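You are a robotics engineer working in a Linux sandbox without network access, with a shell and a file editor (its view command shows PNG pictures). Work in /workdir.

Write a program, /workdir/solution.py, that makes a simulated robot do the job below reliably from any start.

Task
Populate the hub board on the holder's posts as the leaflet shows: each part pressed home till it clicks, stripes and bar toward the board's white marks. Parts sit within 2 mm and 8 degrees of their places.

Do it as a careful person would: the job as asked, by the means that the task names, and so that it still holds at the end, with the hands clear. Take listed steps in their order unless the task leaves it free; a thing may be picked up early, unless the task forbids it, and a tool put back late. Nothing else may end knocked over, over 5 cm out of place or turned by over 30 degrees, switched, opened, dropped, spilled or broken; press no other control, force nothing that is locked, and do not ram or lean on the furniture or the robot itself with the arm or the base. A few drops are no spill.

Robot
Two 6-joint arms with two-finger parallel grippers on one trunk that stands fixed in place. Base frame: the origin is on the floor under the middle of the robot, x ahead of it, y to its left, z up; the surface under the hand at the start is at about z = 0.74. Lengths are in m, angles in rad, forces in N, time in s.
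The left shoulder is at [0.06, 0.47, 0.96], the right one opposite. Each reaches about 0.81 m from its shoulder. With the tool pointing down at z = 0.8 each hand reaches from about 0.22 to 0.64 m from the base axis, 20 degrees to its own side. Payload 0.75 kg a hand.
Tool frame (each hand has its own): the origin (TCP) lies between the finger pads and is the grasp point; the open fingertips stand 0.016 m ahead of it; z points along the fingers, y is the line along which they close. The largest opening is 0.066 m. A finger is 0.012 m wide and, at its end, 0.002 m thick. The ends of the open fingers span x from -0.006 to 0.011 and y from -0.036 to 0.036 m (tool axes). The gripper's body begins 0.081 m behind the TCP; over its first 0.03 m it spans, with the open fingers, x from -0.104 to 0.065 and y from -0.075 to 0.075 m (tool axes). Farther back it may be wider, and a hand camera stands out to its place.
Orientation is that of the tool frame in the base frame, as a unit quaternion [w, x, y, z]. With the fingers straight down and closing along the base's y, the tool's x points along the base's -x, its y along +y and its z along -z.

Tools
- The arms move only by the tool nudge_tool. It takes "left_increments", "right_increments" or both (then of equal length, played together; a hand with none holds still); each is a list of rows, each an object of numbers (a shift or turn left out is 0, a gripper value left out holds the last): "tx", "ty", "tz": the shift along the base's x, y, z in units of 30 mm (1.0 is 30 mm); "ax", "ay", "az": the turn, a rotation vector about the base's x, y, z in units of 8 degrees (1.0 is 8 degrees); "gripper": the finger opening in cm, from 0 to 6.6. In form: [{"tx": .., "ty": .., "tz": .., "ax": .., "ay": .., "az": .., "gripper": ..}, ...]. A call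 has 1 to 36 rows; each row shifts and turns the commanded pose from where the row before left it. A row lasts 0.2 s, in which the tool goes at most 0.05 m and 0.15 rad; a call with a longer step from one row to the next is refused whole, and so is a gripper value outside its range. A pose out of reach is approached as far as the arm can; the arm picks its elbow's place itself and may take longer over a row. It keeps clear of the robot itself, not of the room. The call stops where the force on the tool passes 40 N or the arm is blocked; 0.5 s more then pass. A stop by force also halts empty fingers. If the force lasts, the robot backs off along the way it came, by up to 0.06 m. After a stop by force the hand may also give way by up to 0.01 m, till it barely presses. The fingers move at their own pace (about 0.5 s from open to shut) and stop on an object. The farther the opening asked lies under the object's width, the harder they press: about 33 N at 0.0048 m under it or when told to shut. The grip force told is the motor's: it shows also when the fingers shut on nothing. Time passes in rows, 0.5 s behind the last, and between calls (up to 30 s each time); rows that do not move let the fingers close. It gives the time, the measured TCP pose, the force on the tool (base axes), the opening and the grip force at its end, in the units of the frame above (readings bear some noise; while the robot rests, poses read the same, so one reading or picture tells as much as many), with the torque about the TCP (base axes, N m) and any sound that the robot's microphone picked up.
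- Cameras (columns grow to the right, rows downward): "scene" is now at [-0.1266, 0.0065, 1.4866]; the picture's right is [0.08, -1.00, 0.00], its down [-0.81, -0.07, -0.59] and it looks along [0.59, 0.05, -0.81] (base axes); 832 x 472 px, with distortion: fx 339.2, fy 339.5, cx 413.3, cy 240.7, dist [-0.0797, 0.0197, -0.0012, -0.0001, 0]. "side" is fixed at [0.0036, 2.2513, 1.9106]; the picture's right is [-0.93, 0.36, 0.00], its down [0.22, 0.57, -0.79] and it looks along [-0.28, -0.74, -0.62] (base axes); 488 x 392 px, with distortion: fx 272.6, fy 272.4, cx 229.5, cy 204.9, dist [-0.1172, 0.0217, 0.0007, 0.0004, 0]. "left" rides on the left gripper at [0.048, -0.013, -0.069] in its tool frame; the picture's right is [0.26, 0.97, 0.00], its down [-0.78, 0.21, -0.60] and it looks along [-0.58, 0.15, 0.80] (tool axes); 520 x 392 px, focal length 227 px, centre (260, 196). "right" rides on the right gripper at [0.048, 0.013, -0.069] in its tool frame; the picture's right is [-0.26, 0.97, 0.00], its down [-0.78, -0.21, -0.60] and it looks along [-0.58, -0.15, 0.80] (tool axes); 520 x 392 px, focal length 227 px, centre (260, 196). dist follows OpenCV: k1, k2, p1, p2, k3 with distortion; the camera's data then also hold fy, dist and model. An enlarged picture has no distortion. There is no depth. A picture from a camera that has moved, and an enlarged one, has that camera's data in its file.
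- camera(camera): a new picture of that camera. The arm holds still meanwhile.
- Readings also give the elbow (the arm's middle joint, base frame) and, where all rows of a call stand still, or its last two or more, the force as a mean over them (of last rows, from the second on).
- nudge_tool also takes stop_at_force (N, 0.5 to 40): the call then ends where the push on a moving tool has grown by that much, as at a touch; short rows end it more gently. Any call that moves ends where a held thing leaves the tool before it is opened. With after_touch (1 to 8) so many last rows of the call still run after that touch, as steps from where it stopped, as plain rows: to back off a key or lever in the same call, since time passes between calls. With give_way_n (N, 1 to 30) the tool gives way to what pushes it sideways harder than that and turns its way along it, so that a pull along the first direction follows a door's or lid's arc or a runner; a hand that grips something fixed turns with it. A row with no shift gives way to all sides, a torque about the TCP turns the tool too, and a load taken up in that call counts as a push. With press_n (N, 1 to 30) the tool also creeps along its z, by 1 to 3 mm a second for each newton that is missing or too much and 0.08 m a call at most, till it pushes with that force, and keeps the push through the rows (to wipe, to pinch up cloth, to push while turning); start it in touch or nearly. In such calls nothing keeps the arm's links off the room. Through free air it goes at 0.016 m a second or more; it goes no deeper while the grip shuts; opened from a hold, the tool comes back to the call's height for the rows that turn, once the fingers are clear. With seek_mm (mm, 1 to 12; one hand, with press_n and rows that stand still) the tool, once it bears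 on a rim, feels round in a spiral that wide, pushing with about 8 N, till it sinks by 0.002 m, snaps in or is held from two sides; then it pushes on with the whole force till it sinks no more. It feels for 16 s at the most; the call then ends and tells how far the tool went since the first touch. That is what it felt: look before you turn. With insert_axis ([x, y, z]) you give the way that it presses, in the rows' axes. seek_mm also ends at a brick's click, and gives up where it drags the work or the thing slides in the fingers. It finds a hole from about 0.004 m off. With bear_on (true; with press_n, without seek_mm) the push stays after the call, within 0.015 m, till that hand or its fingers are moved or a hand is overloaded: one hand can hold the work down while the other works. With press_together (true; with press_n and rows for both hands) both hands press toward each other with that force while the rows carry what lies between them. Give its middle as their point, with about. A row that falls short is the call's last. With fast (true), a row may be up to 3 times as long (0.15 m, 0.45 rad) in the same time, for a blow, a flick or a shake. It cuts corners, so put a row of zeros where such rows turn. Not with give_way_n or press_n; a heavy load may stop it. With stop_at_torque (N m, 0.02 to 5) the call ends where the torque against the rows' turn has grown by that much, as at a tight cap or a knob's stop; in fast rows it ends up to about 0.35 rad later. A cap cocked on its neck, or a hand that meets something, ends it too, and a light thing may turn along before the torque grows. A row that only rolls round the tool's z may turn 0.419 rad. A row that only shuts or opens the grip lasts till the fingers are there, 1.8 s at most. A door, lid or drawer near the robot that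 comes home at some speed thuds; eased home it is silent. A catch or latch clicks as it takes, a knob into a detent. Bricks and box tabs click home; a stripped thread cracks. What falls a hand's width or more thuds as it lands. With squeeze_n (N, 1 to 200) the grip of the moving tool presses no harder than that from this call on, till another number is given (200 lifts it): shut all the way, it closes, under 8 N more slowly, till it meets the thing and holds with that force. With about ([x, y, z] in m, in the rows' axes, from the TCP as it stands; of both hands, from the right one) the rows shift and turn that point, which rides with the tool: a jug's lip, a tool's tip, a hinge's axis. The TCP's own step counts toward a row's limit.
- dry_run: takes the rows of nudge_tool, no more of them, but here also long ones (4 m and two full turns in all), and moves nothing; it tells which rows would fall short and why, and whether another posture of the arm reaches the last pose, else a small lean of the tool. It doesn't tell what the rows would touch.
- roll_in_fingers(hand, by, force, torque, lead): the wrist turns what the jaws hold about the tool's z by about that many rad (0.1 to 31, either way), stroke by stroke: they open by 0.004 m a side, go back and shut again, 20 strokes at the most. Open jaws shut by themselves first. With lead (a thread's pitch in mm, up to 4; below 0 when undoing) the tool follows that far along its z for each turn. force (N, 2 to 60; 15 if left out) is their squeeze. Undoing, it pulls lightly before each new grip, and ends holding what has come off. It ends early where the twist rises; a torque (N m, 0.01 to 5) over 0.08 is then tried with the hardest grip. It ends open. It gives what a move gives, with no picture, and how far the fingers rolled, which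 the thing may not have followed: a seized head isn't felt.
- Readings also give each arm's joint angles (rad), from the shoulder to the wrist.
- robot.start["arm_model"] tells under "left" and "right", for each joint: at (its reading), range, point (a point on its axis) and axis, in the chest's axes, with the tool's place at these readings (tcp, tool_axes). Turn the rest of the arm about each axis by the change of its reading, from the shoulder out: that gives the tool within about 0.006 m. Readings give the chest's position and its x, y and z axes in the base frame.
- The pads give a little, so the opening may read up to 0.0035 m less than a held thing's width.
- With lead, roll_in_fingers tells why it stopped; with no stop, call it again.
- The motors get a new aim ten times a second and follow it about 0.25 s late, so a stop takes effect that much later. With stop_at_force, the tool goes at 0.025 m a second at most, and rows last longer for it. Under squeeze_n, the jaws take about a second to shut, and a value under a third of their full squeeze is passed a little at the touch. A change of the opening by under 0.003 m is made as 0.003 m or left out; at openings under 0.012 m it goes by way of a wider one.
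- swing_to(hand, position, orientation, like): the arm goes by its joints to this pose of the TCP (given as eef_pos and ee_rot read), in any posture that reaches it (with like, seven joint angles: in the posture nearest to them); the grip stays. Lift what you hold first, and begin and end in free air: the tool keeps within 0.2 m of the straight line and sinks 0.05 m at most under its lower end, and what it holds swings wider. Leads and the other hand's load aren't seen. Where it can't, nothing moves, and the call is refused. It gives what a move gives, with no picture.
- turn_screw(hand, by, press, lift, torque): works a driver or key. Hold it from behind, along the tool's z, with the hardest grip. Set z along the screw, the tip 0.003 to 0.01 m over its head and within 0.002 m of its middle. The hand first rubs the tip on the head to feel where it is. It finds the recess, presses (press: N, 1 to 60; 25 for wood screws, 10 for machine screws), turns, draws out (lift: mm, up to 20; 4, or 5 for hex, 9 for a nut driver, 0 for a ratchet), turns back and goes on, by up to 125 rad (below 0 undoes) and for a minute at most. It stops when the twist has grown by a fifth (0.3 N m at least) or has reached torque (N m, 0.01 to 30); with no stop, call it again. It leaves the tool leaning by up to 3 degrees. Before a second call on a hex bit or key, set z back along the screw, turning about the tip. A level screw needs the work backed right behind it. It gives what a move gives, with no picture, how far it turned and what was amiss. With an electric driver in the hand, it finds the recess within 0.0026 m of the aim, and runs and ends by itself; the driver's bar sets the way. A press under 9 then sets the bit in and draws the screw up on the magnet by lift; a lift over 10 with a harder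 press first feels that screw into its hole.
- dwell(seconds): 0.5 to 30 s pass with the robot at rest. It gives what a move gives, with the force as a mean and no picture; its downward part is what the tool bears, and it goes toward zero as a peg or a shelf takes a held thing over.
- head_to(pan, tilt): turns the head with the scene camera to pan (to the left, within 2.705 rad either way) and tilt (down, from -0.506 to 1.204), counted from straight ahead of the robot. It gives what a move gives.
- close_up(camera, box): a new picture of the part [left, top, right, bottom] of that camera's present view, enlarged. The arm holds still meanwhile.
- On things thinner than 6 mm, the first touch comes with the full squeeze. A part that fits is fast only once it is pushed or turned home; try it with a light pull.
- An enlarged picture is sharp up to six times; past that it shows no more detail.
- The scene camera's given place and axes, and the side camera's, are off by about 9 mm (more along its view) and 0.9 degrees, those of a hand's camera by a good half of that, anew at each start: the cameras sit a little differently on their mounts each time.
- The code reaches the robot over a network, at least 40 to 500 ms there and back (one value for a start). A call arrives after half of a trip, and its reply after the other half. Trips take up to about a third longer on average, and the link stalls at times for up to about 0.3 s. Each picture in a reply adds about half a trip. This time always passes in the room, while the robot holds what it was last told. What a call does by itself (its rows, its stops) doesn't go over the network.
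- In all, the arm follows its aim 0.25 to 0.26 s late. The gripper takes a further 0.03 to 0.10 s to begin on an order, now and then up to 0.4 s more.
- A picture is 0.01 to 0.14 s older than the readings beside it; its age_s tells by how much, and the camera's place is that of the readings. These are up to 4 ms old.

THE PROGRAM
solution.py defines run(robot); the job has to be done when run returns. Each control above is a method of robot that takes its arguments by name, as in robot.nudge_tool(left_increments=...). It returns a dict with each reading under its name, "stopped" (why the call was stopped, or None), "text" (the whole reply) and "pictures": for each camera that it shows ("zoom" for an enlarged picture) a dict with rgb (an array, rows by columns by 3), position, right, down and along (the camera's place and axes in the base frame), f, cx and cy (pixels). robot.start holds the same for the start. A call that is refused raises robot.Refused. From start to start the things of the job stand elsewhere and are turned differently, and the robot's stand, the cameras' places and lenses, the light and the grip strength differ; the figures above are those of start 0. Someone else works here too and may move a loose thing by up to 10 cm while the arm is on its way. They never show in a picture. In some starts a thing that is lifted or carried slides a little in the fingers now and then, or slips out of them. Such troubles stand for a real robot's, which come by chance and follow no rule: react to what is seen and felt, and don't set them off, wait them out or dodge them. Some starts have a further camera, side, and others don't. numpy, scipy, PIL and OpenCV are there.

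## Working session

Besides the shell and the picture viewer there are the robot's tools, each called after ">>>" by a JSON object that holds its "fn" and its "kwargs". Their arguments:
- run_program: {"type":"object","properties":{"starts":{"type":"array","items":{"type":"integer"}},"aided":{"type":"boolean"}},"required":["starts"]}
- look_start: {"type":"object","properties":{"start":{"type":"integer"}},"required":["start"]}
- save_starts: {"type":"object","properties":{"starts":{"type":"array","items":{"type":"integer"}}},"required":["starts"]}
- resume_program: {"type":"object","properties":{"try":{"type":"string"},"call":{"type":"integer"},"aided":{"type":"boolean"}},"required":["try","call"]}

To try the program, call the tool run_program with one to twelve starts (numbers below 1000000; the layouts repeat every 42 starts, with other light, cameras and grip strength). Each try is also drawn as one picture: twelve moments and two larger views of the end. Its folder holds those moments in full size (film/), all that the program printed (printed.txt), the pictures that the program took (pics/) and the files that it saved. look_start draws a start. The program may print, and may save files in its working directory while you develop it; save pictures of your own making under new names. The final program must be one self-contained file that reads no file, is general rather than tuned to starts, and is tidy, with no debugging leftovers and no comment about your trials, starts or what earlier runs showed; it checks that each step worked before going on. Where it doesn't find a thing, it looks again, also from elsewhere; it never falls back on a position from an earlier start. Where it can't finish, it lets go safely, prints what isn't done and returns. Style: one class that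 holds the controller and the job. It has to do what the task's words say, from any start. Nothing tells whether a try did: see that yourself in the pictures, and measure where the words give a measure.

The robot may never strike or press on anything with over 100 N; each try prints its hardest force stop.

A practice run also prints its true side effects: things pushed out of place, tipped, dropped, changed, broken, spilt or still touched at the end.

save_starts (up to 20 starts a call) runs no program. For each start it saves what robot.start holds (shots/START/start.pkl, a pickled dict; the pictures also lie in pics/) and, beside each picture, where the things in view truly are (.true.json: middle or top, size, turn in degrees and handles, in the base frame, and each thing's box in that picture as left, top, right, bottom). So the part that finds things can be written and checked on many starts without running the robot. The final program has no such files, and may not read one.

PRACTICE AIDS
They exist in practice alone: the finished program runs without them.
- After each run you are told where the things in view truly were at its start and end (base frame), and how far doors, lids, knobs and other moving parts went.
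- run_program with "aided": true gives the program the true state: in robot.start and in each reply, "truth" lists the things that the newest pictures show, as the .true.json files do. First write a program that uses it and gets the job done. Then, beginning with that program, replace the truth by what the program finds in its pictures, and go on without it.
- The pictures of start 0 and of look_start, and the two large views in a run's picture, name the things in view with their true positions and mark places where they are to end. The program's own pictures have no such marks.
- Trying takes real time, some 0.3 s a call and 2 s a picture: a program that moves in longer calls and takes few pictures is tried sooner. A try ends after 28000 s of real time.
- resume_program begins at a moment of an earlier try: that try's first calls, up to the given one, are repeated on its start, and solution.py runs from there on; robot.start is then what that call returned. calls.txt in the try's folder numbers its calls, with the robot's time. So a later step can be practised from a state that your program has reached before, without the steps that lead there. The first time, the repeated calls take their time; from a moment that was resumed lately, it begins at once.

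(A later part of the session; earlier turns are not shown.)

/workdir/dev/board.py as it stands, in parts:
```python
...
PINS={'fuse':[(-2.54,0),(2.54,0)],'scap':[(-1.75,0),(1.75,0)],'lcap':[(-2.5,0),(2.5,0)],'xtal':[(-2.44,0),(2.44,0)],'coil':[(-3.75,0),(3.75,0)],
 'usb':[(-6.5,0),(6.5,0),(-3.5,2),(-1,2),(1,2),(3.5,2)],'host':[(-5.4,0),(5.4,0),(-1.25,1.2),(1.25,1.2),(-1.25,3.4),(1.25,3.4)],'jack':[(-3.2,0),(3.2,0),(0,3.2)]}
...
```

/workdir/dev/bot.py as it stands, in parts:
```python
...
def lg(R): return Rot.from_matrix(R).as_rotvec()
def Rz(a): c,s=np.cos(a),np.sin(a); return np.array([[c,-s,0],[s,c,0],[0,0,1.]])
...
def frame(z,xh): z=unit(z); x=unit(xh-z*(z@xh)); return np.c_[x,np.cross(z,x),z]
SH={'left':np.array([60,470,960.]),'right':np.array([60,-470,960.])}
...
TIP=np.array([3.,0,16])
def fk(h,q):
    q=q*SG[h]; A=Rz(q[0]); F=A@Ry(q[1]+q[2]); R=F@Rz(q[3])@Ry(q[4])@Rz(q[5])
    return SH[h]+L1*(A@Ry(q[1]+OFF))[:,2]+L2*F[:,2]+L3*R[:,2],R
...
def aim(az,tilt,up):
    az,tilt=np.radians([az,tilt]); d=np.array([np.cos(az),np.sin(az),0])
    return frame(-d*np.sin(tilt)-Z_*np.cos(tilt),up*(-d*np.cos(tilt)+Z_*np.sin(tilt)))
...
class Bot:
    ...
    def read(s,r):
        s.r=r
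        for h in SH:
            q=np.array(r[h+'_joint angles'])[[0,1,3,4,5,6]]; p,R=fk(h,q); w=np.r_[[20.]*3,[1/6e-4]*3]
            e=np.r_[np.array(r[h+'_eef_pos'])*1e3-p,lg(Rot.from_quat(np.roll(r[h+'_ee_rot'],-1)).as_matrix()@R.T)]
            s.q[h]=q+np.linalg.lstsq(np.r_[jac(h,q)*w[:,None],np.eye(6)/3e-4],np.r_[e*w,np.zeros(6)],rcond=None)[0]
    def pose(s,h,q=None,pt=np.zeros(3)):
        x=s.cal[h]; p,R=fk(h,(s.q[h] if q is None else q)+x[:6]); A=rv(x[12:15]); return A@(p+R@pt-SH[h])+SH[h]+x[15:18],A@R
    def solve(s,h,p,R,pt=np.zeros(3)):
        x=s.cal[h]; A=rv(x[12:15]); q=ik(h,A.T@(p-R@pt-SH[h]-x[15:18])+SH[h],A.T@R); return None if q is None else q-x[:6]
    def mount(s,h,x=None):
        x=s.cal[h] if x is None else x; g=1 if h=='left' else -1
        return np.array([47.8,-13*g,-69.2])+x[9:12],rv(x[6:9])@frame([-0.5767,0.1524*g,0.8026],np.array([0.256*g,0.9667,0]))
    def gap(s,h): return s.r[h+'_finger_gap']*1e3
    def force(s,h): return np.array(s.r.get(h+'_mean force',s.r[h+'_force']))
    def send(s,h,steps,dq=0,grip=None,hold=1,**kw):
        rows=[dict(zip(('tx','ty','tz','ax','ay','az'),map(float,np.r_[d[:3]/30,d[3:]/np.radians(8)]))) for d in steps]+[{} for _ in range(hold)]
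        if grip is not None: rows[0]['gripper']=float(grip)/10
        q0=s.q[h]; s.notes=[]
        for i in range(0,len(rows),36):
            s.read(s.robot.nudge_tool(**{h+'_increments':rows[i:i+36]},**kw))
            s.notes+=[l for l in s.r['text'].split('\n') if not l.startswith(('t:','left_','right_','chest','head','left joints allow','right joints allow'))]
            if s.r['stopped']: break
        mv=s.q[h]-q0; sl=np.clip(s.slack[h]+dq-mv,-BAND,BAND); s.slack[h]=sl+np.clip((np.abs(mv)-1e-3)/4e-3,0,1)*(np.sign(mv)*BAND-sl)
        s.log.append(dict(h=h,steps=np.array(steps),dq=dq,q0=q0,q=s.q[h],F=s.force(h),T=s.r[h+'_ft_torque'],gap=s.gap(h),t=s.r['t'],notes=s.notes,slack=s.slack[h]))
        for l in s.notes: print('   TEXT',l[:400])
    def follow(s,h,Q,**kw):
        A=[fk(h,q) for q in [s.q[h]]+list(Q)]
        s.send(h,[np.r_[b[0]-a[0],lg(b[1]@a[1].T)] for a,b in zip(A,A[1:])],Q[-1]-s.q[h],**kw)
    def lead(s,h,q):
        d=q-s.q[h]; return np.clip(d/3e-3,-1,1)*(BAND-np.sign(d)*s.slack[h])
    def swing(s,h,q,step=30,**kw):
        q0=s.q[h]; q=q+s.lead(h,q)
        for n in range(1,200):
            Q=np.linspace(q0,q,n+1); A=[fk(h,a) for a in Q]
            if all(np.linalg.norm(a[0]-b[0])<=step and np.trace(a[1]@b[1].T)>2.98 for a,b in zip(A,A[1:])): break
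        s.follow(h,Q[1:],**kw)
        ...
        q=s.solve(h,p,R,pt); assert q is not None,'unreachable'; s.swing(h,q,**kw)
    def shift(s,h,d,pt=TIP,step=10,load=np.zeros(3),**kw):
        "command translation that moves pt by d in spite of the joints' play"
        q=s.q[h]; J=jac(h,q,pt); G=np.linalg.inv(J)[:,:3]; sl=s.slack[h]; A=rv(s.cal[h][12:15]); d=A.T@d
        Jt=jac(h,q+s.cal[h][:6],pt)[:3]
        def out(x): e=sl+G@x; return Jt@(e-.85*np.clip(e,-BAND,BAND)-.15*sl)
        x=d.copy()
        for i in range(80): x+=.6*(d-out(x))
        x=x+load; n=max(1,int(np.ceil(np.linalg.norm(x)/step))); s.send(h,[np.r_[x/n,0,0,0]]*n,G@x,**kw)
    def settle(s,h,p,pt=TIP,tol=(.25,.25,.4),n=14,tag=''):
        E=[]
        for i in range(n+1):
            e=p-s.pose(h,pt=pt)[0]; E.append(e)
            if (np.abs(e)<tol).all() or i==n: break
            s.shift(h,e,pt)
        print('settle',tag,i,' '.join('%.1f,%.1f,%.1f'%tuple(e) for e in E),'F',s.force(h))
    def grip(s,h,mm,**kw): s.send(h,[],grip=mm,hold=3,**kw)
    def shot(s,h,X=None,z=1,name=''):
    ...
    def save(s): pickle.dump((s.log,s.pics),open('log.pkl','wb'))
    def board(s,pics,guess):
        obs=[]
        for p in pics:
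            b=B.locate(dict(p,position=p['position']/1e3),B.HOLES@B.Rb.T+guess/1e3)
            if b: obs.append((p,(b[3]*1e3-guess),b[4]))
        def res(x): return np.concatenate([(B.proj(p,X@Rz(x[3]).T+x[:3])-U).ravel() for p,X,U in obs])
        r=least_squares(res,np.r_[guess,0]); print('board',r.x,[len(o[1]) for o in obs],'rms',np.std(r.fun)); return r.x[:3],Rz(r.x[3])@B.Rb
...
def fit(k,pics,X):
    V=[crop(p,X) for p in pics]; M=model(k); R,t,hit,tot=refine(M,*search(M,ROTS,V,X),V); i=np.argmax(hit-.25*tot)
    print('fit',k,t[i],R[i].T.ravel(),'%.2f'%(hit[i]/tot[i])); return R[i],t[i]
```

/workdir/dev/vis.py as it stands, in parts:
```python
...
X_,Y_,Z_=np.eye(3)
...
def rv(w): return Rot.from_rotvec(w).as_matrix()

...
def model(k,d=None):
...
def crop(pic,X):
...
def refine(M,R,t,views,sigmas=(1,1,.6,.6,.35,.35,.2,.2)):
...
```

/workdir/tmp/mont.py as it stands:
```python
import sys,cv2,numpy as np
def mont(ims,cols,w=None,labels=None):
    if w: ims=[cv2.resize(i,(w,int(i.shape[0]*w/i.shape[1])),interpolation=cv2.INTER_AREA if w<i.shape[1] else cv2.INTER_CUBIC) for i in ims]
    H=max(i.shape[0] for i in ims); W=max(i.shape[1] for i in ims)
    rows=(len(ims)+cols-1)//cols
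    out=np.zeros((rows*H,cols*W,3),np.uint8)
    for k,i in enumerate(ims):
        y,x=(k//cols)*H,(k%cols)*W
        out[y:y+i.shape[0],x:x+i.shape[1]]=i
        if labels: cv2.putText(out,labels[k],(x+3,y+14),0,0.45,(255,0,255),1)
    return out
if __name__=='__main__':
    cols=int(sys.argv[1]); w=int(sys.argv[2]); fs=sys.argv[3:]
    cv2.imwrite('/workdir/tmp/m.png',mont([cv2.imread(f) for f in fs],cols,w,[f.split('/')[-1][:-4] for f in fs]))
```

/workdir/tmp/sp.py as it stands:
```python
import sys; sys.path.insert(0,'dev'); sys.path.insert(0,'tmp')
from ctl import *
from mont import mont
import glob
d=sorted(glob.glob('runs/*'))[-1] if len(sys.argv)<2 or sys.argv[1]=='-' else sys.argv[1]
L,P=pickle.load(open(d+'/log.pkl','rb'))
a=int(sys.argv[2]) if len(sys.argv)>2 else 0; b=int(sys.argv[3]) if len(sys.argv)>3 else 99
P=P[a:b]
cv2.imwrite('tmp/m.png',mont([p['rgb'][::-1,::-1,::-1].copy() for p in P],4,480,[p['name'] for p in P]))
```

View /workdir/tmp/m.png

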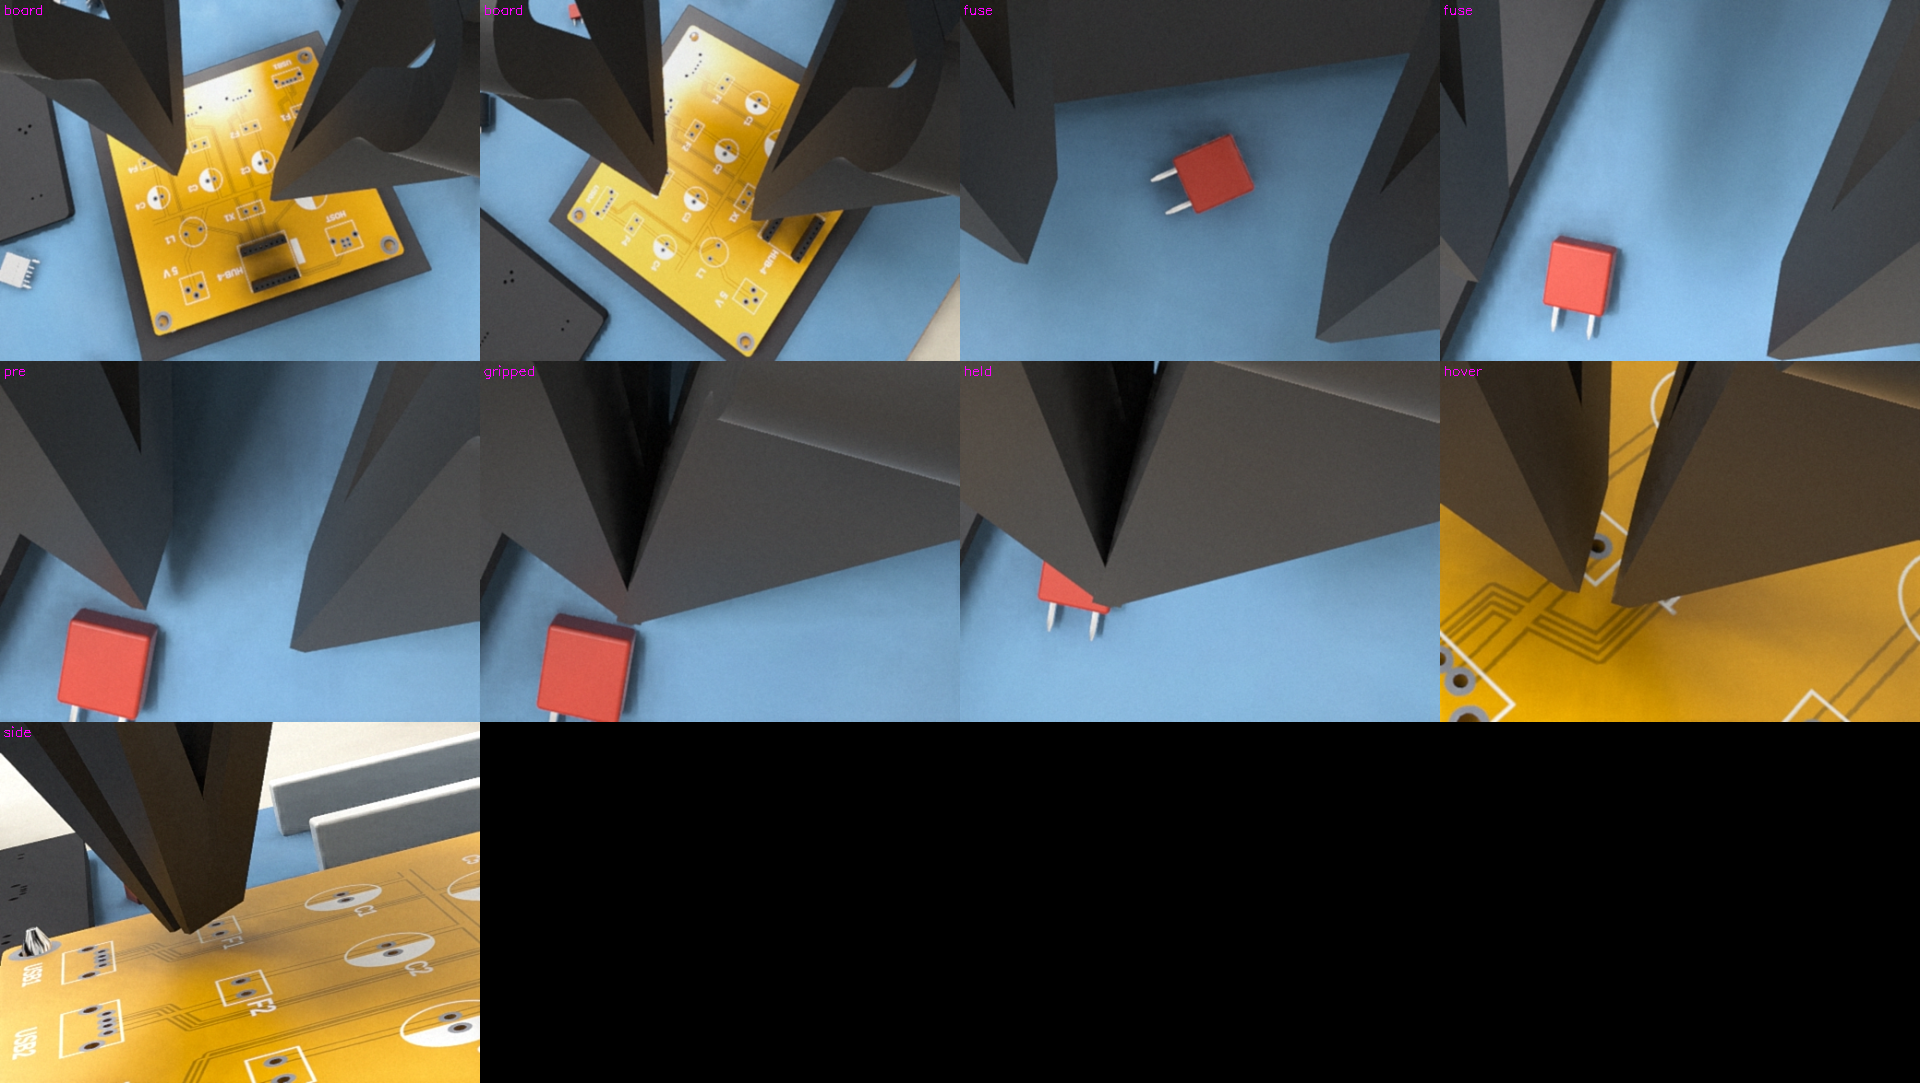

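```bash
cd /workdir
python - <<'E'
s=open('/workdir/dev/bot.py').read()
s=s.replace("np.array([47.8,-13*g,-69.2])+x[9:12],rv(x[6:9])@frame([-0.5767,0.1524*g,0.8026],np.array([0.256*g,0.9667,0]))","np.array([47.8,-12.9*g,-69.2])+x[9:12],rv(x[6:9])@frame([-0.5772,0.1532*g,0.8021],np.array([0.2566*g,0.9665,0]))")
s=s.replace("'right joints allow')","'right joints allow','stops so far')")
a=s.index("    def swing"); b=s.index("    def shift")
s=s[:a]+'''    def low(s,h,q): p,R=s.pose(h,q); return p[2]+(HULL@R[2]).min()
    def path(s,h,f,step,**kw):
        Q=np.array([f(t) for t in np.linspace(0,1,41)]); A=[fk(h,q) for q in Q]
        L=np.r_[0,np.cumsum([max(np.linalg.norm(a[0]-b[0])/step,np.linalg.norm(lg(a[1]@b[1].T))/.12,np.abs(u-v).max()/.2) for a,b,u,v in zip(A,A[1:],Q,Q[1:])])]
        Q=np.array([f(t) for t in np.interp(np.linspace(0,L[-1],int(L[-1])+2),L,np.linspace(0,1,41))[1:]]); s.follow(h,Q,**kw)
    def move(s,h,p,R=None,pt=TIP,step=20,**kw):
        p0,R0=s.pose(h,pt=pt); R=R0 if R is None else R; w=lg(R@R0.T); q=s.solve(h,p,R,pt); assert q is not None,'unreachable'; d=s.lead(h,q)
        s.path(h,lambda t:s.solve(h,p0+t*(p-p0),rv(t*w)@R0,pt)+t*d,step,**kw)
    def travel(s,h,p,R,pt=TIP,safe=825,**kw):
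        up=safe-s.low(h,s.q[h])
        if up>10: s.move(h,s.pose(h,pt=pt)[0]+up*Z_,None,pt)
        q=s.solve(h,p,R,pt); assert q is not None,'unreachable'; up=max(0,safe-s.low(h,q)); q1=s.solve(h,p+up*Z_,R,pt); q0=s.q[h]; l0=min(safe,s.low(h,q0)); d=s.lead(h,q1)
        def f(t):
            q=q0+t*(q1-q0)
            for i in range(4): q[1]-=max(0,l0+t*(safe-l0)-s.low(h,q))/550
            return q+t*d
        s.path(h,f,35,**kw)
        if up>0: s.move(h,p,R,pt)
'''+s[b:]
s=s.replace("def fk(h,q):","HULL=np.array([(x,g*y,z) for x,y,z in((-2,36,16),(8.3,36,16),(-22,75,-72),(20,75,-72),(-22,75,-100),(20,75,-100),(-100,21,-92),(-112,21,-120),(-72,21,-138),(55,21,-69),(63,21,-80),(0,0,32)) for g in(-1,1)])\ndef fk(h,q):")
open('/workdir/dev/bot.py','w').write(s)
E
cat > solution.py <<'E'
import sys; sys.path.insert(0,'/workdir/dev')
from bot import *
def run(robot):
    c=Bot(robot); h='left'
    try:
        ctr=np.array([471,-5,768.6]); P=[]
        for az,t in((150,25),(110,30)):
            c.travel(h,ctr+[0,0,70],aim(az,t,1),grip=30); P.append(c.shot(h,ctr,1.6,'board'))
        tb,Rb=c.board(P,ctr)
        X=np.array([441,141,752.]); P=[]
        for az,t,u in((160,35,1),(105,40,1)):
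            c.travel(h,X+[0,0,45],aim(az,t,u)); P.append(c.shot(h,X,6,'fuse'))
        Rp,tp=fit('fuse',P,X)
        az=np.degrees(np.arctan2(Rp[1,2],Rp[0,2])); R=aim(az,42,1); pad=np.array([-2.,0,16])
        g=tp+Rp[:,2]*5.5; g[2]=751.
        c.move(h,g+[0,0,14],R,pad,grip=14); c.move(h,g+[0,0,8],R,pad); c.settle(h,g+[0,0,4],pad,(.4,.4,1)); c.settle(h,g,pad,(.5,.5,.4))
        c.shot(h,X,5,'pre'); c.grip(h,0); print('gap',c.gap(h),c.r['left_grip_force'],c.pose(h,pt=pad)[0]-g); p,R=c.pose(h); Ri,ti=R.T@Rp,R.T@(tp-p); print('in hand',ti,Ri.ravel())
        c.shot(h,X,5,'gripped'); c.shift(h,np.array([0,0,50.])); p,R=c.pose(h); c.shot(h,p+R@ti,6,'held')
        if c.gap(h)<5: return
        seat=tb+Rb@[-14,-23,0]; R=max((Rb@Rz(a)@Ri.T for a in(0,np.pi)),key=lambda R:R[0,2])
        c.travel(h,seat+[0,0,25],R,ti); c.move(h,seat+[0,0,16],R,ti); print('rot err',np.degrees(lg(R@c.pose(h)[1].T)),c.q[h])
        c.settle(h,seat+[0,0,9],ti,(.4,.4,1)); c.settle(h,seat+[0,0,5.5],ti); print('rot err',np.degrees(lg(R@c.pose(h)[1].T)))
        c.shot(h,seat+[0,0,5],6,'hover')
        c.travel('right',seat+[0,-75,35],aim(-90,45,-1)); c.shot('right',seat+[0,0,5],6,'side'); print(tb,Rb.ravel(),ti,Ri.ravel())
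        pickle.dump((tb,Rb,ti,Ri,seat,c.slack),open('/workdir/tmp/state.pkl','wb'))
    finally: c.save()
E
```

```text
(no output)
```

>>> {"fn": "resume_program", "kwargs": {"try": "runs/014_start0", "call": 59}}

```text
start 0: the program ran to its end; ended at 171 s after 55 calls; force stops 0; side effects: hb fuse3 is still touched; picture: runs/020_start0/film.png
truly, at the start (base frame, m): large hub board middle [0.516, 0.145, 0.769], turned -90.0 degrees; upright usb socket middle [0.322, 0.211, 0.753], turned -118.0 degrees; small capacitor middle [0.329, -0.122, 0.754], turned 101.0 degrees; square usb socket middle [0.297, 0.115, 0.755], turned -147.0 degrees; box fuse middle [0.344, 0.031, 0.752], turned -138.0 degrees; small capacitor middle [0.536, -0.104, 0.754], turned -45.0 degrees; large capacitor middle [0.326, -0.052, 0.756], turned 38.0 degrees; upright usb socket middle [0.32, -0.006, 0.753], turned 173.0 degrees; tall crystal middle [0.322, -0.084, 0.752], turned -12.0 degrees; small capacitor middle [0.308, 0.068, 0.754], turned 59.0 degrees; upright usb socket middle [0.477, -0.134, 0.753], turned -34.0 degrees; power jack middle [0.358, 0.077, 0.755], turned 143.0 degrees; chip module middle [0.259, -0.167, 0.746], turned 103.0 degrees; small capacitor middle [0.52, -0.248, 0.744], turned -148.0 degrees; box fuse middle [0.441, 0.141, 0.752], turned -164.0 degrees; choke coil middle [0.549, -0.161, 0.756], turned 37.0 degrees
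truly, at the end (base frame, m): large hub board middle [0.466, -0.002, 0.772], turned -89.0 degrees; upright usb socket middle [0.314, 0.211, 0.753], turned -117.0 degrees; small capacitor middle [0.326, -0.122, 0.754], turned 101.0 degrees; square usb socket middle [0.291, 0.114, 0.755], turned -146.0 degrees; box fuse middle [0.339, 0.032, 0.752], turned -137.0 degrees; small capacitor middle [0.534, -0.1, 0.754], turned -44.0 degrees; large capacitor middle [0.323, -0.052, 0.756], turned 39.0 degrees; upright usb socket middle [0.316, -0.006, 0.753], turned 174.0 degrees; tall crystal middle [0.319, -0.084, 0.752], turned -11.0 degrees; small capacitor middle [0.303, 0.068, 0.754], turned 60.0 degrees; upright usb socket middle [0.475, -0.131, 0.753], turned -33.0 degrees; power jack middle [0.353, 0.078, 0.755], turned 145.0 degrees; chip module middle [0.259, -0.167, 0.746], turned 103.0 degrees; small capacitor middle [0.52, -0.248, 0.744], turned -148.0 degrees; box fuse middle [0.45, 0.009, 0.776], turned 88.0 degrees; choke coil middle [0.547, -0.158, 0.756], turned 38.0 degrees
board [469.79  -4.89 768.23  -0.  ] [37, 34] rms 0.10355853837739129
fit fuse [441.01 139.   755.58] [-0.96 -0.28 -0.01 -0.04  0.09  1.   -0.27  0.96 -0.09] 0.83
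settle  2 0.8,-0.7,-2.9 1.0,-0.9,0.2 0.1,0.3,0.8 F [-6.1  3.9  3. ]
settle  14 0.1,0.3,-3.2 -1.1,0.7,-2.6 -2.7,1.1,-1.6 -2.6,0.9,-1.5 -2.4,0.8,-1.5 -1.8,0.4,-1.6 -1.8,0.2,-1.8 -1.9,-0.0,-1.9 -1.9,0.1,-2.0 -2.0,-0.1,-2.1 -2.2,-0.2,-2.3 -2.2,-0.4,-2.3 -2.2,-0.5,-2.4 -2.3,-0.4,-2.3 -2.4,-0.7,-2.4 F [ 8.9 -0.1 23. ]
gap 7.0 32.8 [ 0.25 -0.1   1.58]
in hand [ 3.87  0.46 17.62] [-0.03  0.64 -0.77  1.   -0.01 -0.06 -0.05 -0.77 -0.64]
rot err [-0.43 -0.07 -0.16] [ 1.13  0.88  1.36 -1.26  0.82  1.94]
settle  5 1.6,-1.4,-4.8 0.5,-0.1,0.3 0.1,0.5,-0.1 -0.5,0.4,-0.6 -0.6,0.3,-0.3 -0.4,0.2,-0.2 F [ 0.7 -3.3 -0.5]
settle  2 -0.4,0.2,-3.7 -0.5,0.2,-1.7 -0.1,0.0,-0.1 F [ 0.4 -1.6  2.8]
rot err [ 0.12  0.3  -0.6 ]
[469.79  -4.89 768.23] [-0.  1.  0. -1. -0.  0.  0.  0.  1.] [ 3.87  0.46 17.62] [-0.03  0.64 -0.77  1.   -0.01 -0.06 -0.05 -0.77 -0.64]
```

```bash
cd /workdir; python tmp/sp.py - 2
```

```text
(no output)
```

View /workdir/tmp/m.png

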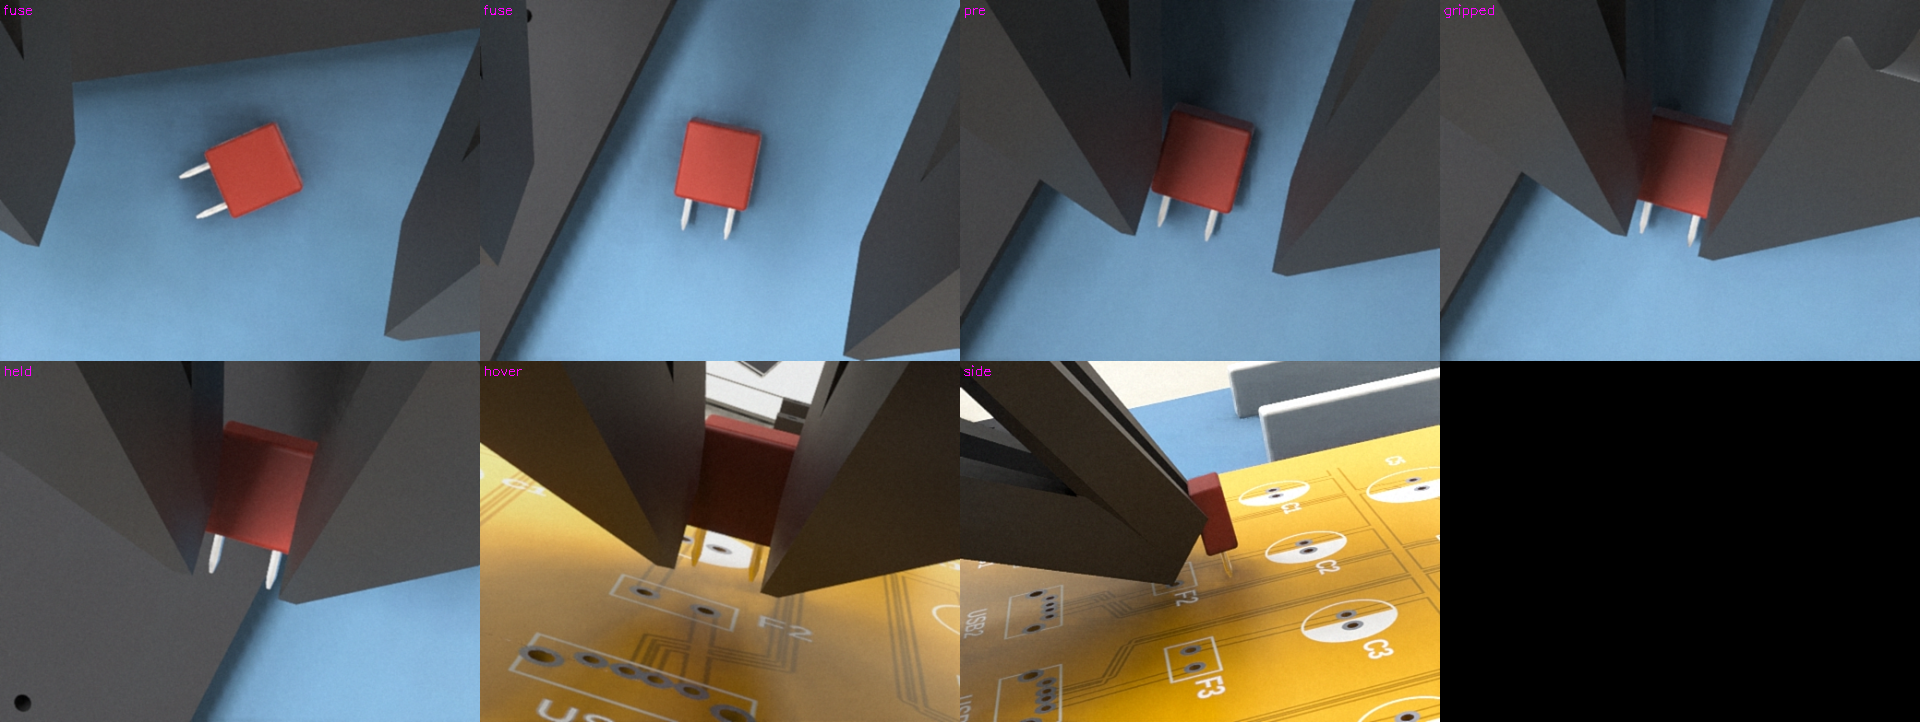

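```bash
cd /workdir; python - <<'E'
s=open('solution.py').read()
s=s.replace("X=np.array([441,141,752.])","X=np.array([344,31,752.])").replace("((160,35,1),(105,40,1))","((170,15,-1),(100,15,-1),(133,40,1))")
s=s.replace("tp+Rp[:,2]*5.5; g[2]=751.","tp+Rp[:,2]*7; g[2]=750.7")
s=s.replace("c.settle(h,seat+[0,0,5.5],ti)","c.settle(h,seat+[0,0,6],ti)")
open('solution.py','w').write(s)
E
```

```text
(no output)
```

>>> {"fn": "resume_program", "kwargs": {"try": "runs/014_start0", "call": 59}}

```text
start 0: the program ran to its end; ended at 182 s after 68 calls; force stops 0; side effects: hb fuse1 is still touched; picture: runs/021_start0/film.png
truly, at the start (base frame, m): large hub board middle [0.516, 0.145, 0.769], turned -90.0 degrees; upright usb socket middle [0.322, 0.211, 0.753], turned -118.0 degrees; small capacitor middle [0.329, -0.122, 0.754], turned 101.0 degrees; square usb socket middle [0.297, 0.115, 0.755], turned -147.0 degrees; box fuse middle [0.344, 0.031, 0.752], turned -138.0 degrees; small capacitor middle [0.536, -0.104, 0.754], turned -45.0 degrees; large capacitor middle [0.326, -0.052, 0.756], turned 38.0 degrees; upright usb socket middle [0.32, -0.006, 0.753], turned 173.0 degrees; tall crystal middle [0.322, -0.084, 0.752], turned -12.0 degrees; small capacitor middle [0.308, 0.068, 0.754], turned 59.0 degrees; upright usb socket middle [0.477, -0.134, 0.753], turned -34.0 degrees; power jack middle [0.358, 0.077, 0.755], turned 143.0 degrees; chip module middle [0.259, -0.167, 0.746], turned 103.0 degrees; small capacitor middle [0.52, -0.248, 0.744], turned -148.0 degrees; box fuse middle [0.441, 0.141, 0.752], turned -164.0 degrees; choke coil middle [0.549, -0.161, 0.756], turned 37.0 degrees
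truly, at the end (base frame, m): large hub board middle [0.471, -0.005, 0.772], turned -90.0 degrees; upright usb socket middle [0.322, 0.211, 0.753], turned -118.0 degrees; small capacitor middle [0.329, -0.122, 0.754], turned 101.0 degrees; square usb socket middle [0.297, 0.115, 0.755], turned -147.0 degrees; box fuse middle [0.447, 0.009, 0.777], turned 91.0 degrees; small capacitor middle [0.536, -0.104, 0.754], turned -45.0 degrees; large capacitor middle [0.326, -0.052, 0.756], turned 38.0 degrees; upright usb socket middle [0.32, -0.006, 0.753], turned 173.0 degrees; tall crystal middle [0.322, -0.084, 0.752], turned -12.0 degrees; small capacitor middle [0.308, 0.068, 0.754], turned 59.0 degrees; upright usb socket middle [0.477, -0.134, 0.753], turned -34.0 degrees; power jack middle [0.359, 0.077, 0.755], turned 148.0 degrees; chip module middle [0.259, -0.167, 0.746], turned 103.0 degrees; small capacitor middle [0.52, -0.248, 0.744], turned -148.0 degrees; choke coil middle [0.549, -0.161, 0.756], turned 37.0 degrees; upright usb socket middle [0.286, -0.234, 0.747], turned -9.0 degrees
board [469.77  -4.88 768.29  -0.  ] [37, 34] rms 0.10966042240611065
fit fuse [345.2   29.7  751.01] [-0.73 -0.69 -0.03  0.01 -0.05  1.   -0.69  0.73  0.04] 0.66
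settle  10 0.8,0.2,-3.8 0.8,-1.4,0.8 0.1,-2.1,1.4 -0.5,0.3,0.3 1.2,-0.1,1.7 1.8,0.3,1.9 -1.1,-0.4,1.0 -1.4,0.8,-1.7 -0.8,1.5,-2.9 -0.4,0.6,-1.7 0.2,-0.1,0.6 F [ 1.1 -0.4  3.3]
settle  4 0.2,-0.1,-3.4 1.0,-1.1,0.2 0.7,-0.8,0.3 0.5,-0.5,0.3 0.3,-0.0,0.4 F [-4.7  8.1  7.1]
gap 7.4 32.9 [ 0.5  -1.   -0.34]
in hand [ 2.85 -0.33 19.46] [-0.01  0.69 -0.72  1.    0.02  0.    0.02 -0.72 -0.69]
rot err [ 0.07  0.17 -0.07] [ 1.12  0.89  1.26 -1.09  0.89  1.76]
settle  6 -0.6,-0.8,-7.9 1.8,-1.8,2.6 0.8,0.4,0.5 -0.4,0.5,-0.0 -0.2,0.5,0.2 0.5,0.5,0.5 -0.2,-0.1,0.4 F [ 0.7 -3.  -3.9]
settle  14 -0.2,-0.1,-2.6 -1.7,0.8,-3.1 -1.1,-1.1,0.8 -0.9,-1.1,0.8 0.5,-1.1,0.7 1.3,-0.1,0.5 0.9,1.0,0.3 0.9,1.1,0.4 1.0,1.1,0.7 1.0,0.9,0.6 -2.5,-2.2,0.5 0.4,-0.5,0.4 0.4,-0.6,0.2 -0.3,0.9,-1.2 -1.0,1.4,-1.7 F [ 1.7 -5.   0.1]
rot err [-0.12  0.07  0.08]
[469.77  -4.88 768.29] [-0.  1.  0. -1. -0.  0.  0.  0.  1.] [ 2.85 -0.33 19.46] [-0.01  0.69 -0.72  1.    0.02  0.    0.02 -0.72 -0.69]
```

```bash
cd /workdir; python tmp/sp.py - 2; tail -3 runs/021_start0/calls.txt | cut -c1-200
```

```text
125 180.1 s nudge_tool
126 181.5 s nudge_tool
127 181.8 s close_up
```

View /workdir/tmp/m.png

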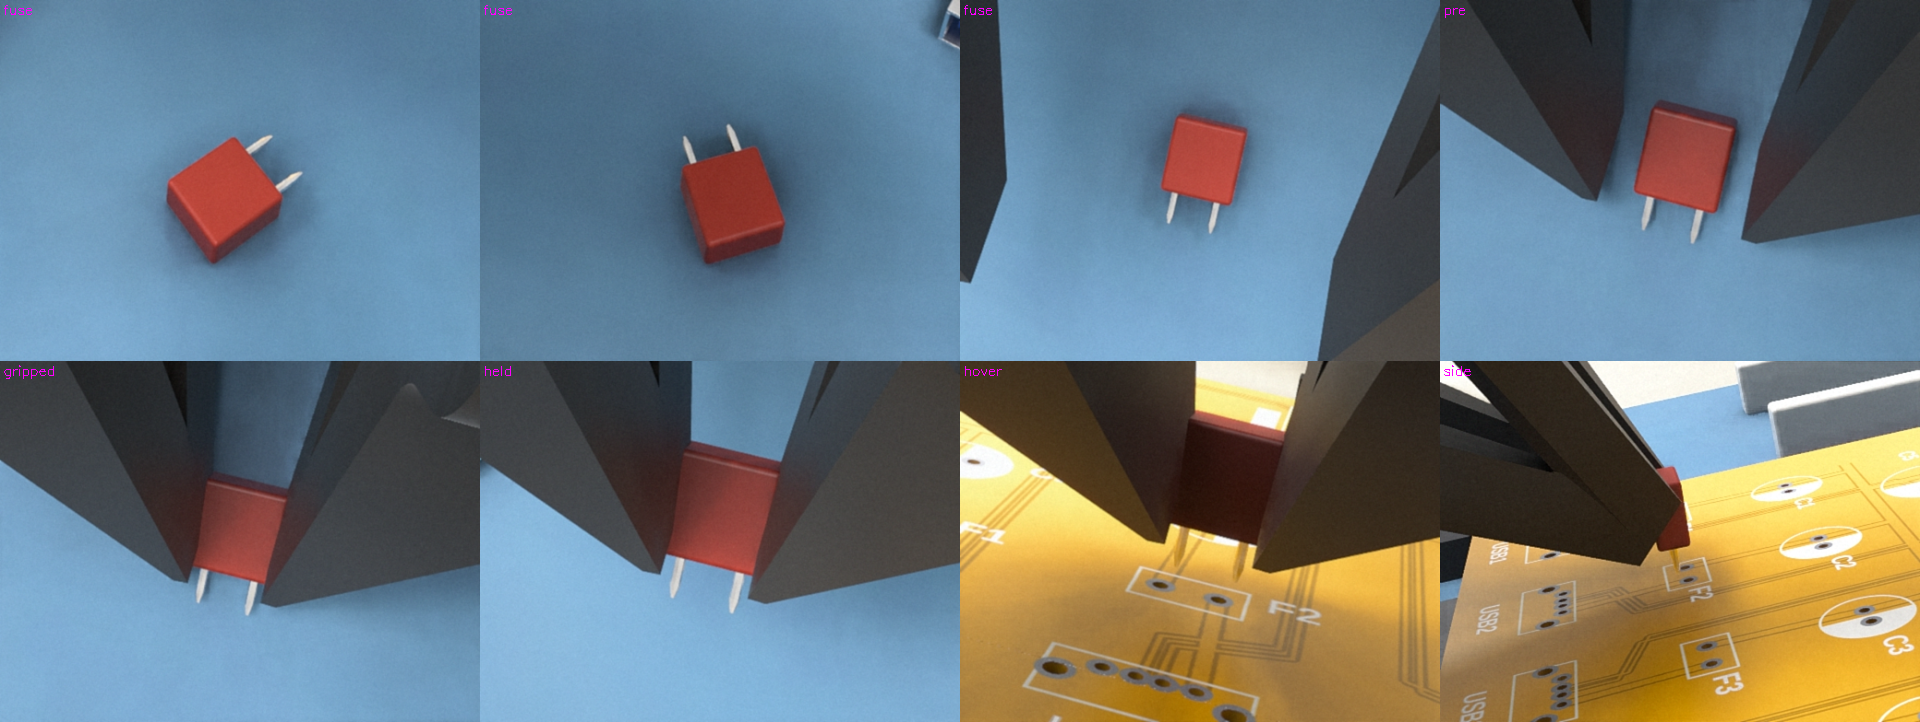

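```bash
cd /workdir; cat > solution.py <<'E'
import sys; sys.path.insert(0,'/workdir/dev')
from bot import *
def run(robot):
    robot.start=robot.nudge_tool(left_increments=[{}])
    c=Bot(robot); h='left'
    try:
        tb,Rb,ti,Ri,seat,c.slack=pickle.load(open('/workdir/tmp/state.pkl','rb'))
        def look(tag):
            P=[c.shot(a,seat+[0,0,5],6,tag) for a in SH]; p,R=c.pose(h); M=model('fuse'); V=[crop(x,p+R@ti+[0,0,3]) for x in P]
            Rp,tp,hit,tot=refine(M,(R@Ri)[None],(p+R@ti)[None],V); print(tag,'kin',p+R@ti-seat,'seen',tp[0]-seat,Rp[0][:,2],hit/tot,'F',c.force(h),c.gap(h))
        look('a')
        c.send(h,[],hold=10,press_n=20,insert_axis=[0,0,-1],seek_mm=3); look('seek')
        c.send(h,[],hold=10,press_n=30,insert_axis=[0,0,-1]); look('press')
        c.grip(h,14); look('open')
        c.shift(h,np.array([0,0,20.])); look('up')
    finally: c.save()
E
```

```text
(no output)
```

>>> {"fn": "resume_program", "kwargs": {"try": "runs/021_start0", "call": 127}}

```text
start 0: the program ran to its end; ended at 210 s after 15 calls; force stops 1, the hardest at 40 N; side effects: none; picture: runs/022_start0/film.png
truly, at the start (base frame, m): large hub board middle [0.516, 0.145, 0.769], turned -90.0 degrees; upright usb socket middle [0.322, 0.211, 0.753], turned -118.0 degrees; small capacitor middle [0.329, -0.122, 0.754], turned 101.0 degrees; square usb socket middle [0.297, 0.115, 0.755], turned -147.0 degrees; box fuse middle [0.344, 0.031, 0.752], turned -138.0 degrees; small capacitor middle [0.536, -0.104, 0.754], turned -45.0 degrees; large capacitor middle [0.326, -0.052, 0.756], turned 38.0 degrees; upright usb socket middle [0.32, -0.006, 0.753], turned 173.0 degrees; tall crystal middle [0.322, -0.084, 0.752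], turned -12.0 degrees; small capacitor middle [0.308, 0.068, 0.754], turned 59.0 degrees; upright usb socket middle [0.477, -0.134, 0.753], turned -34.0 degrees; power jack middle [0.358, 0.077, 0.755], turned 143.0 degrees; chip module middle [0.259, -0.167, 0.746], turned 103.0 degrees; small capacitor middle [0.52, -0.248, 0.744], turned -148.0 degrees; box fuse middle [0.441, 0.141, 0.752], turned -164.0 degrees; choke coil middle [0.549, -0.161, 0.756], turned 37.0 degrees
truly, at the end (base frame, m): large hub board middle [0.471, -0.006, 0.772], turned -90.0 degrees; upright usb socket middle [0.322, 0.211, 0.753], turned -118.0 degrees; small capacitor middle [0.329, -0.122, 0.754], turned 101.0 degrees; square usb socket middle [0.297, 0.115, 0.755], turned -147.0 degrees; box fuse middle [0.455, 0.006, 0.771], turned 90.0 degrees; small capacitor middle [0.536, -0.104, 0.754], turned -45.0 degrees; large capacitor middle [0.326, -0.052, 0.756], turned 38.0 degrees; upright usb socket middle [0.32, -0.006, 0.753], turned 173.0 degrees; tall crystal middle [0.322, -0.084, 0.752], turned -12.0 degrees; small capacitor middle [0.308, 0.068, 0.754], turned 59.0 degrees; upright usb socket middle [0.477, -0.134, 0.753], turned -34.0 degrees; power jack middle [0.359, 0.077, 0.755], turned 148.0 degrees; chip module middle [0.259, -0.167, 0.746], turned 103.0 degrees; small capacitor middle [0.52, -0.248, 0.744], turned -148.0 degrees; box fuse middle [0.441, 0.141, 0.752], turned -164.0 degrees; choke coil middle [0.549, -0.161, 0.756], turned 37.0 degrees
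a kin [ 0.67 -0.56  6.53] seen [-0.52 -0.15  5.53] [0.01 0.   1.  ] [0.47] F [ 0.82 -2.48  0.64] 7.4
   TEXT the left tool went since the first touch: [-0.0005, 0.0003, -0.0008]
seek kin [ 2.33 -1.48  4.61] seen [ 1.27 -1.12  4.12] [-0.06  0.    1.  ] [0.34] F [-0.52  0.7  10.8 ] 7.4
   TEXT stopped in row 8 (left hand): the force on the tool passed its limit at 40 N (the readings are from after the stop); the commanded pose is now the measured one
press kin [ 7.35 -3.55  2.74] seen [ 5.2  -3.19  3.85] [ 0.16 -0.01  0.99] [0.43] F [-10.78  14.61  24.44] 7.4
open kin [ 7.39 -4.02  2.94] seen [ 6.03 -3.67  4.19] [0.11 0.06 0.99] [0.17] F [ 0.61 -2.28 -0.51] 14.4
up kin [ 7.79 -4.14 20.83] seen [ 9.62 -3.93 20.66] [-0.02  0.02  1.  ] [0.16] F [ 4.2 -8.8 -6.4] 14.4
```

```bash
cd /workdir; python tmp/sp.py - 0
```

```text
(no output)
```

View /workdir/tmp/m.png

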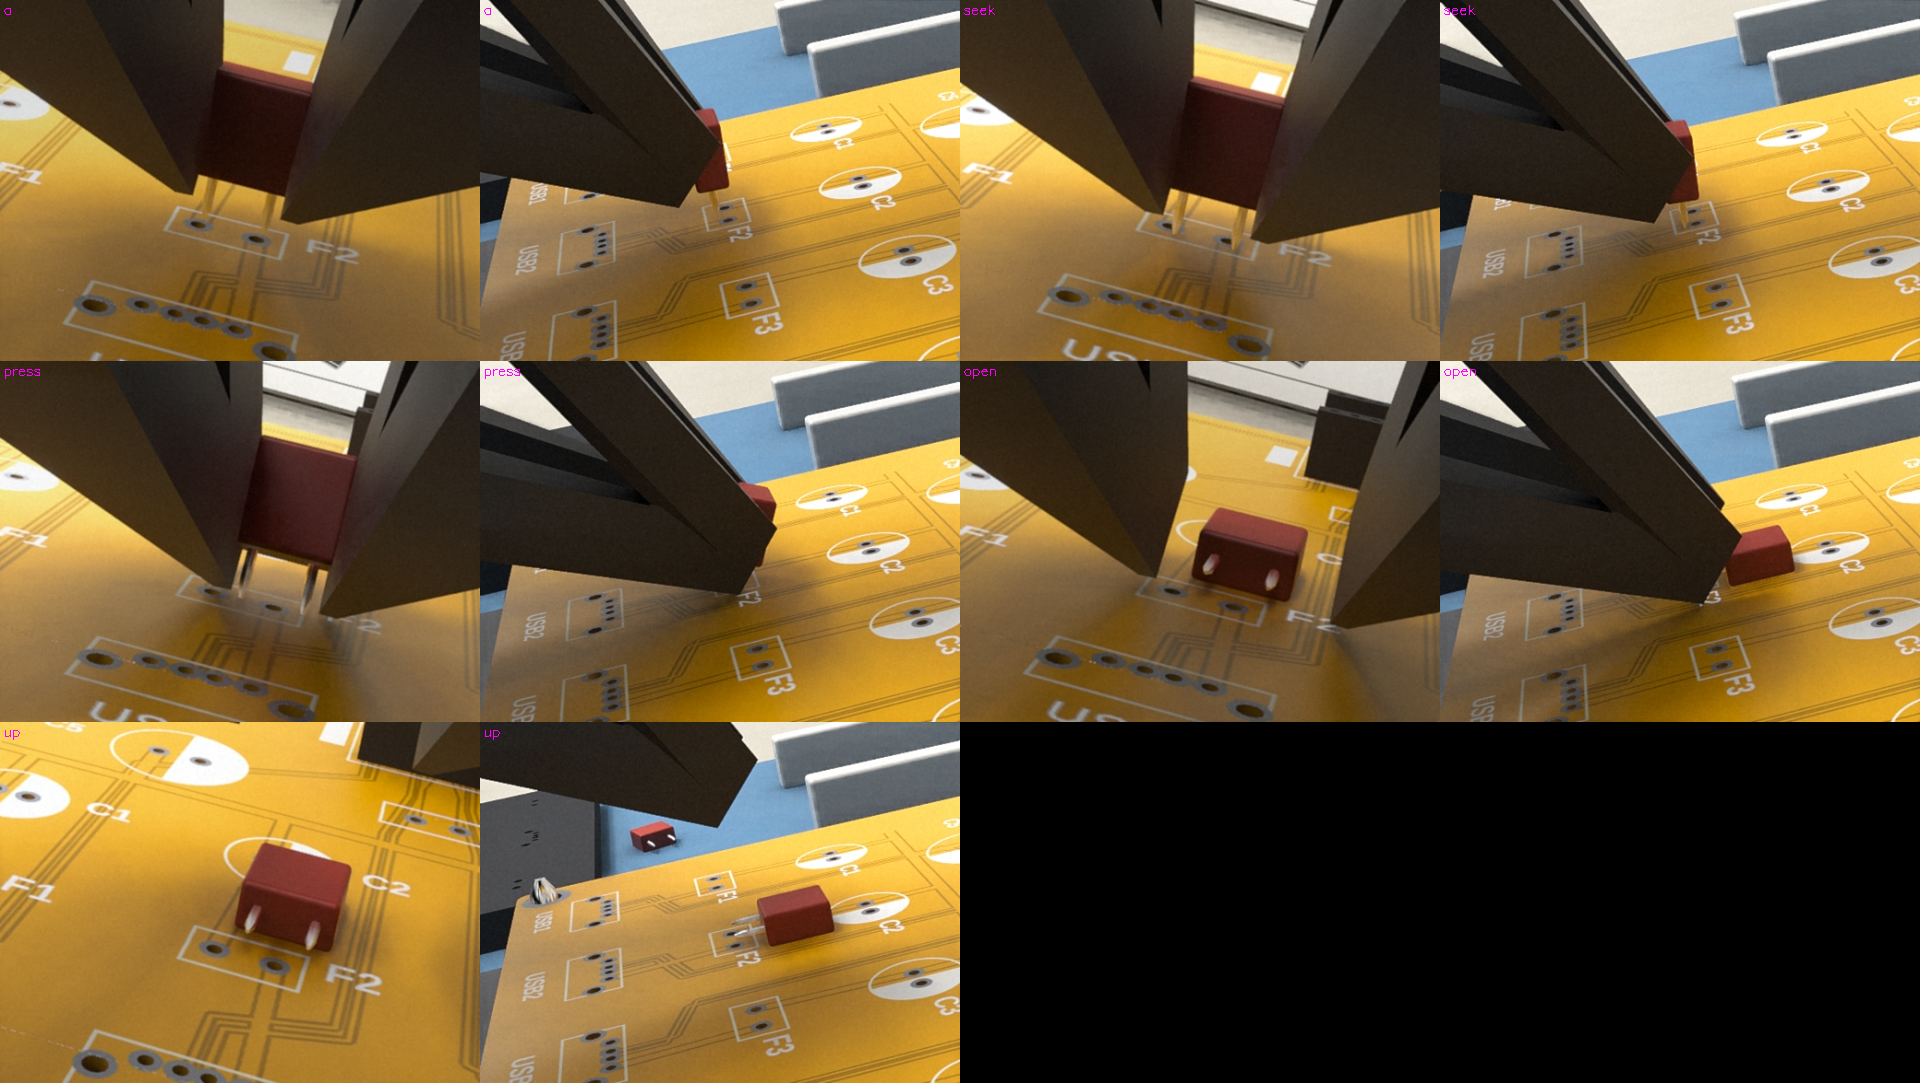

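```bash
cd /workdir
cat > solution.py <<'E'
import sys; sys.path.insert(0,'/workdir/dev')
from bot import *
def run(robot):
    robot.start=robot.nudge_tool(left_increments=[{}])
    c=Bot(robot); h='left'
    try:
        def step(d,hold=0): c.send(h,[np.r_[d,0,0,0]],hold=hold)
        step([0,0,20.])
        for i in range(12): step([0,0,0])
        c.read(robot.dwell(seconds=30)); step([0,0,0]); c.read(robot.dwell(seconds=30)); step([0,0,0])
        for ax in (0,1,2):
            for sg in(1,-1):
                for i in range(16): step(np.eye(3)[ax]*.25*sg)
                for i in range(4): step([0,0,0])
        for a in (-3,3,3,-3,-6,6):
            step([a,0,0])
            for i in range(5): step([0,0,0])
    finally: c.save()
E
```

```text
(no output)
```

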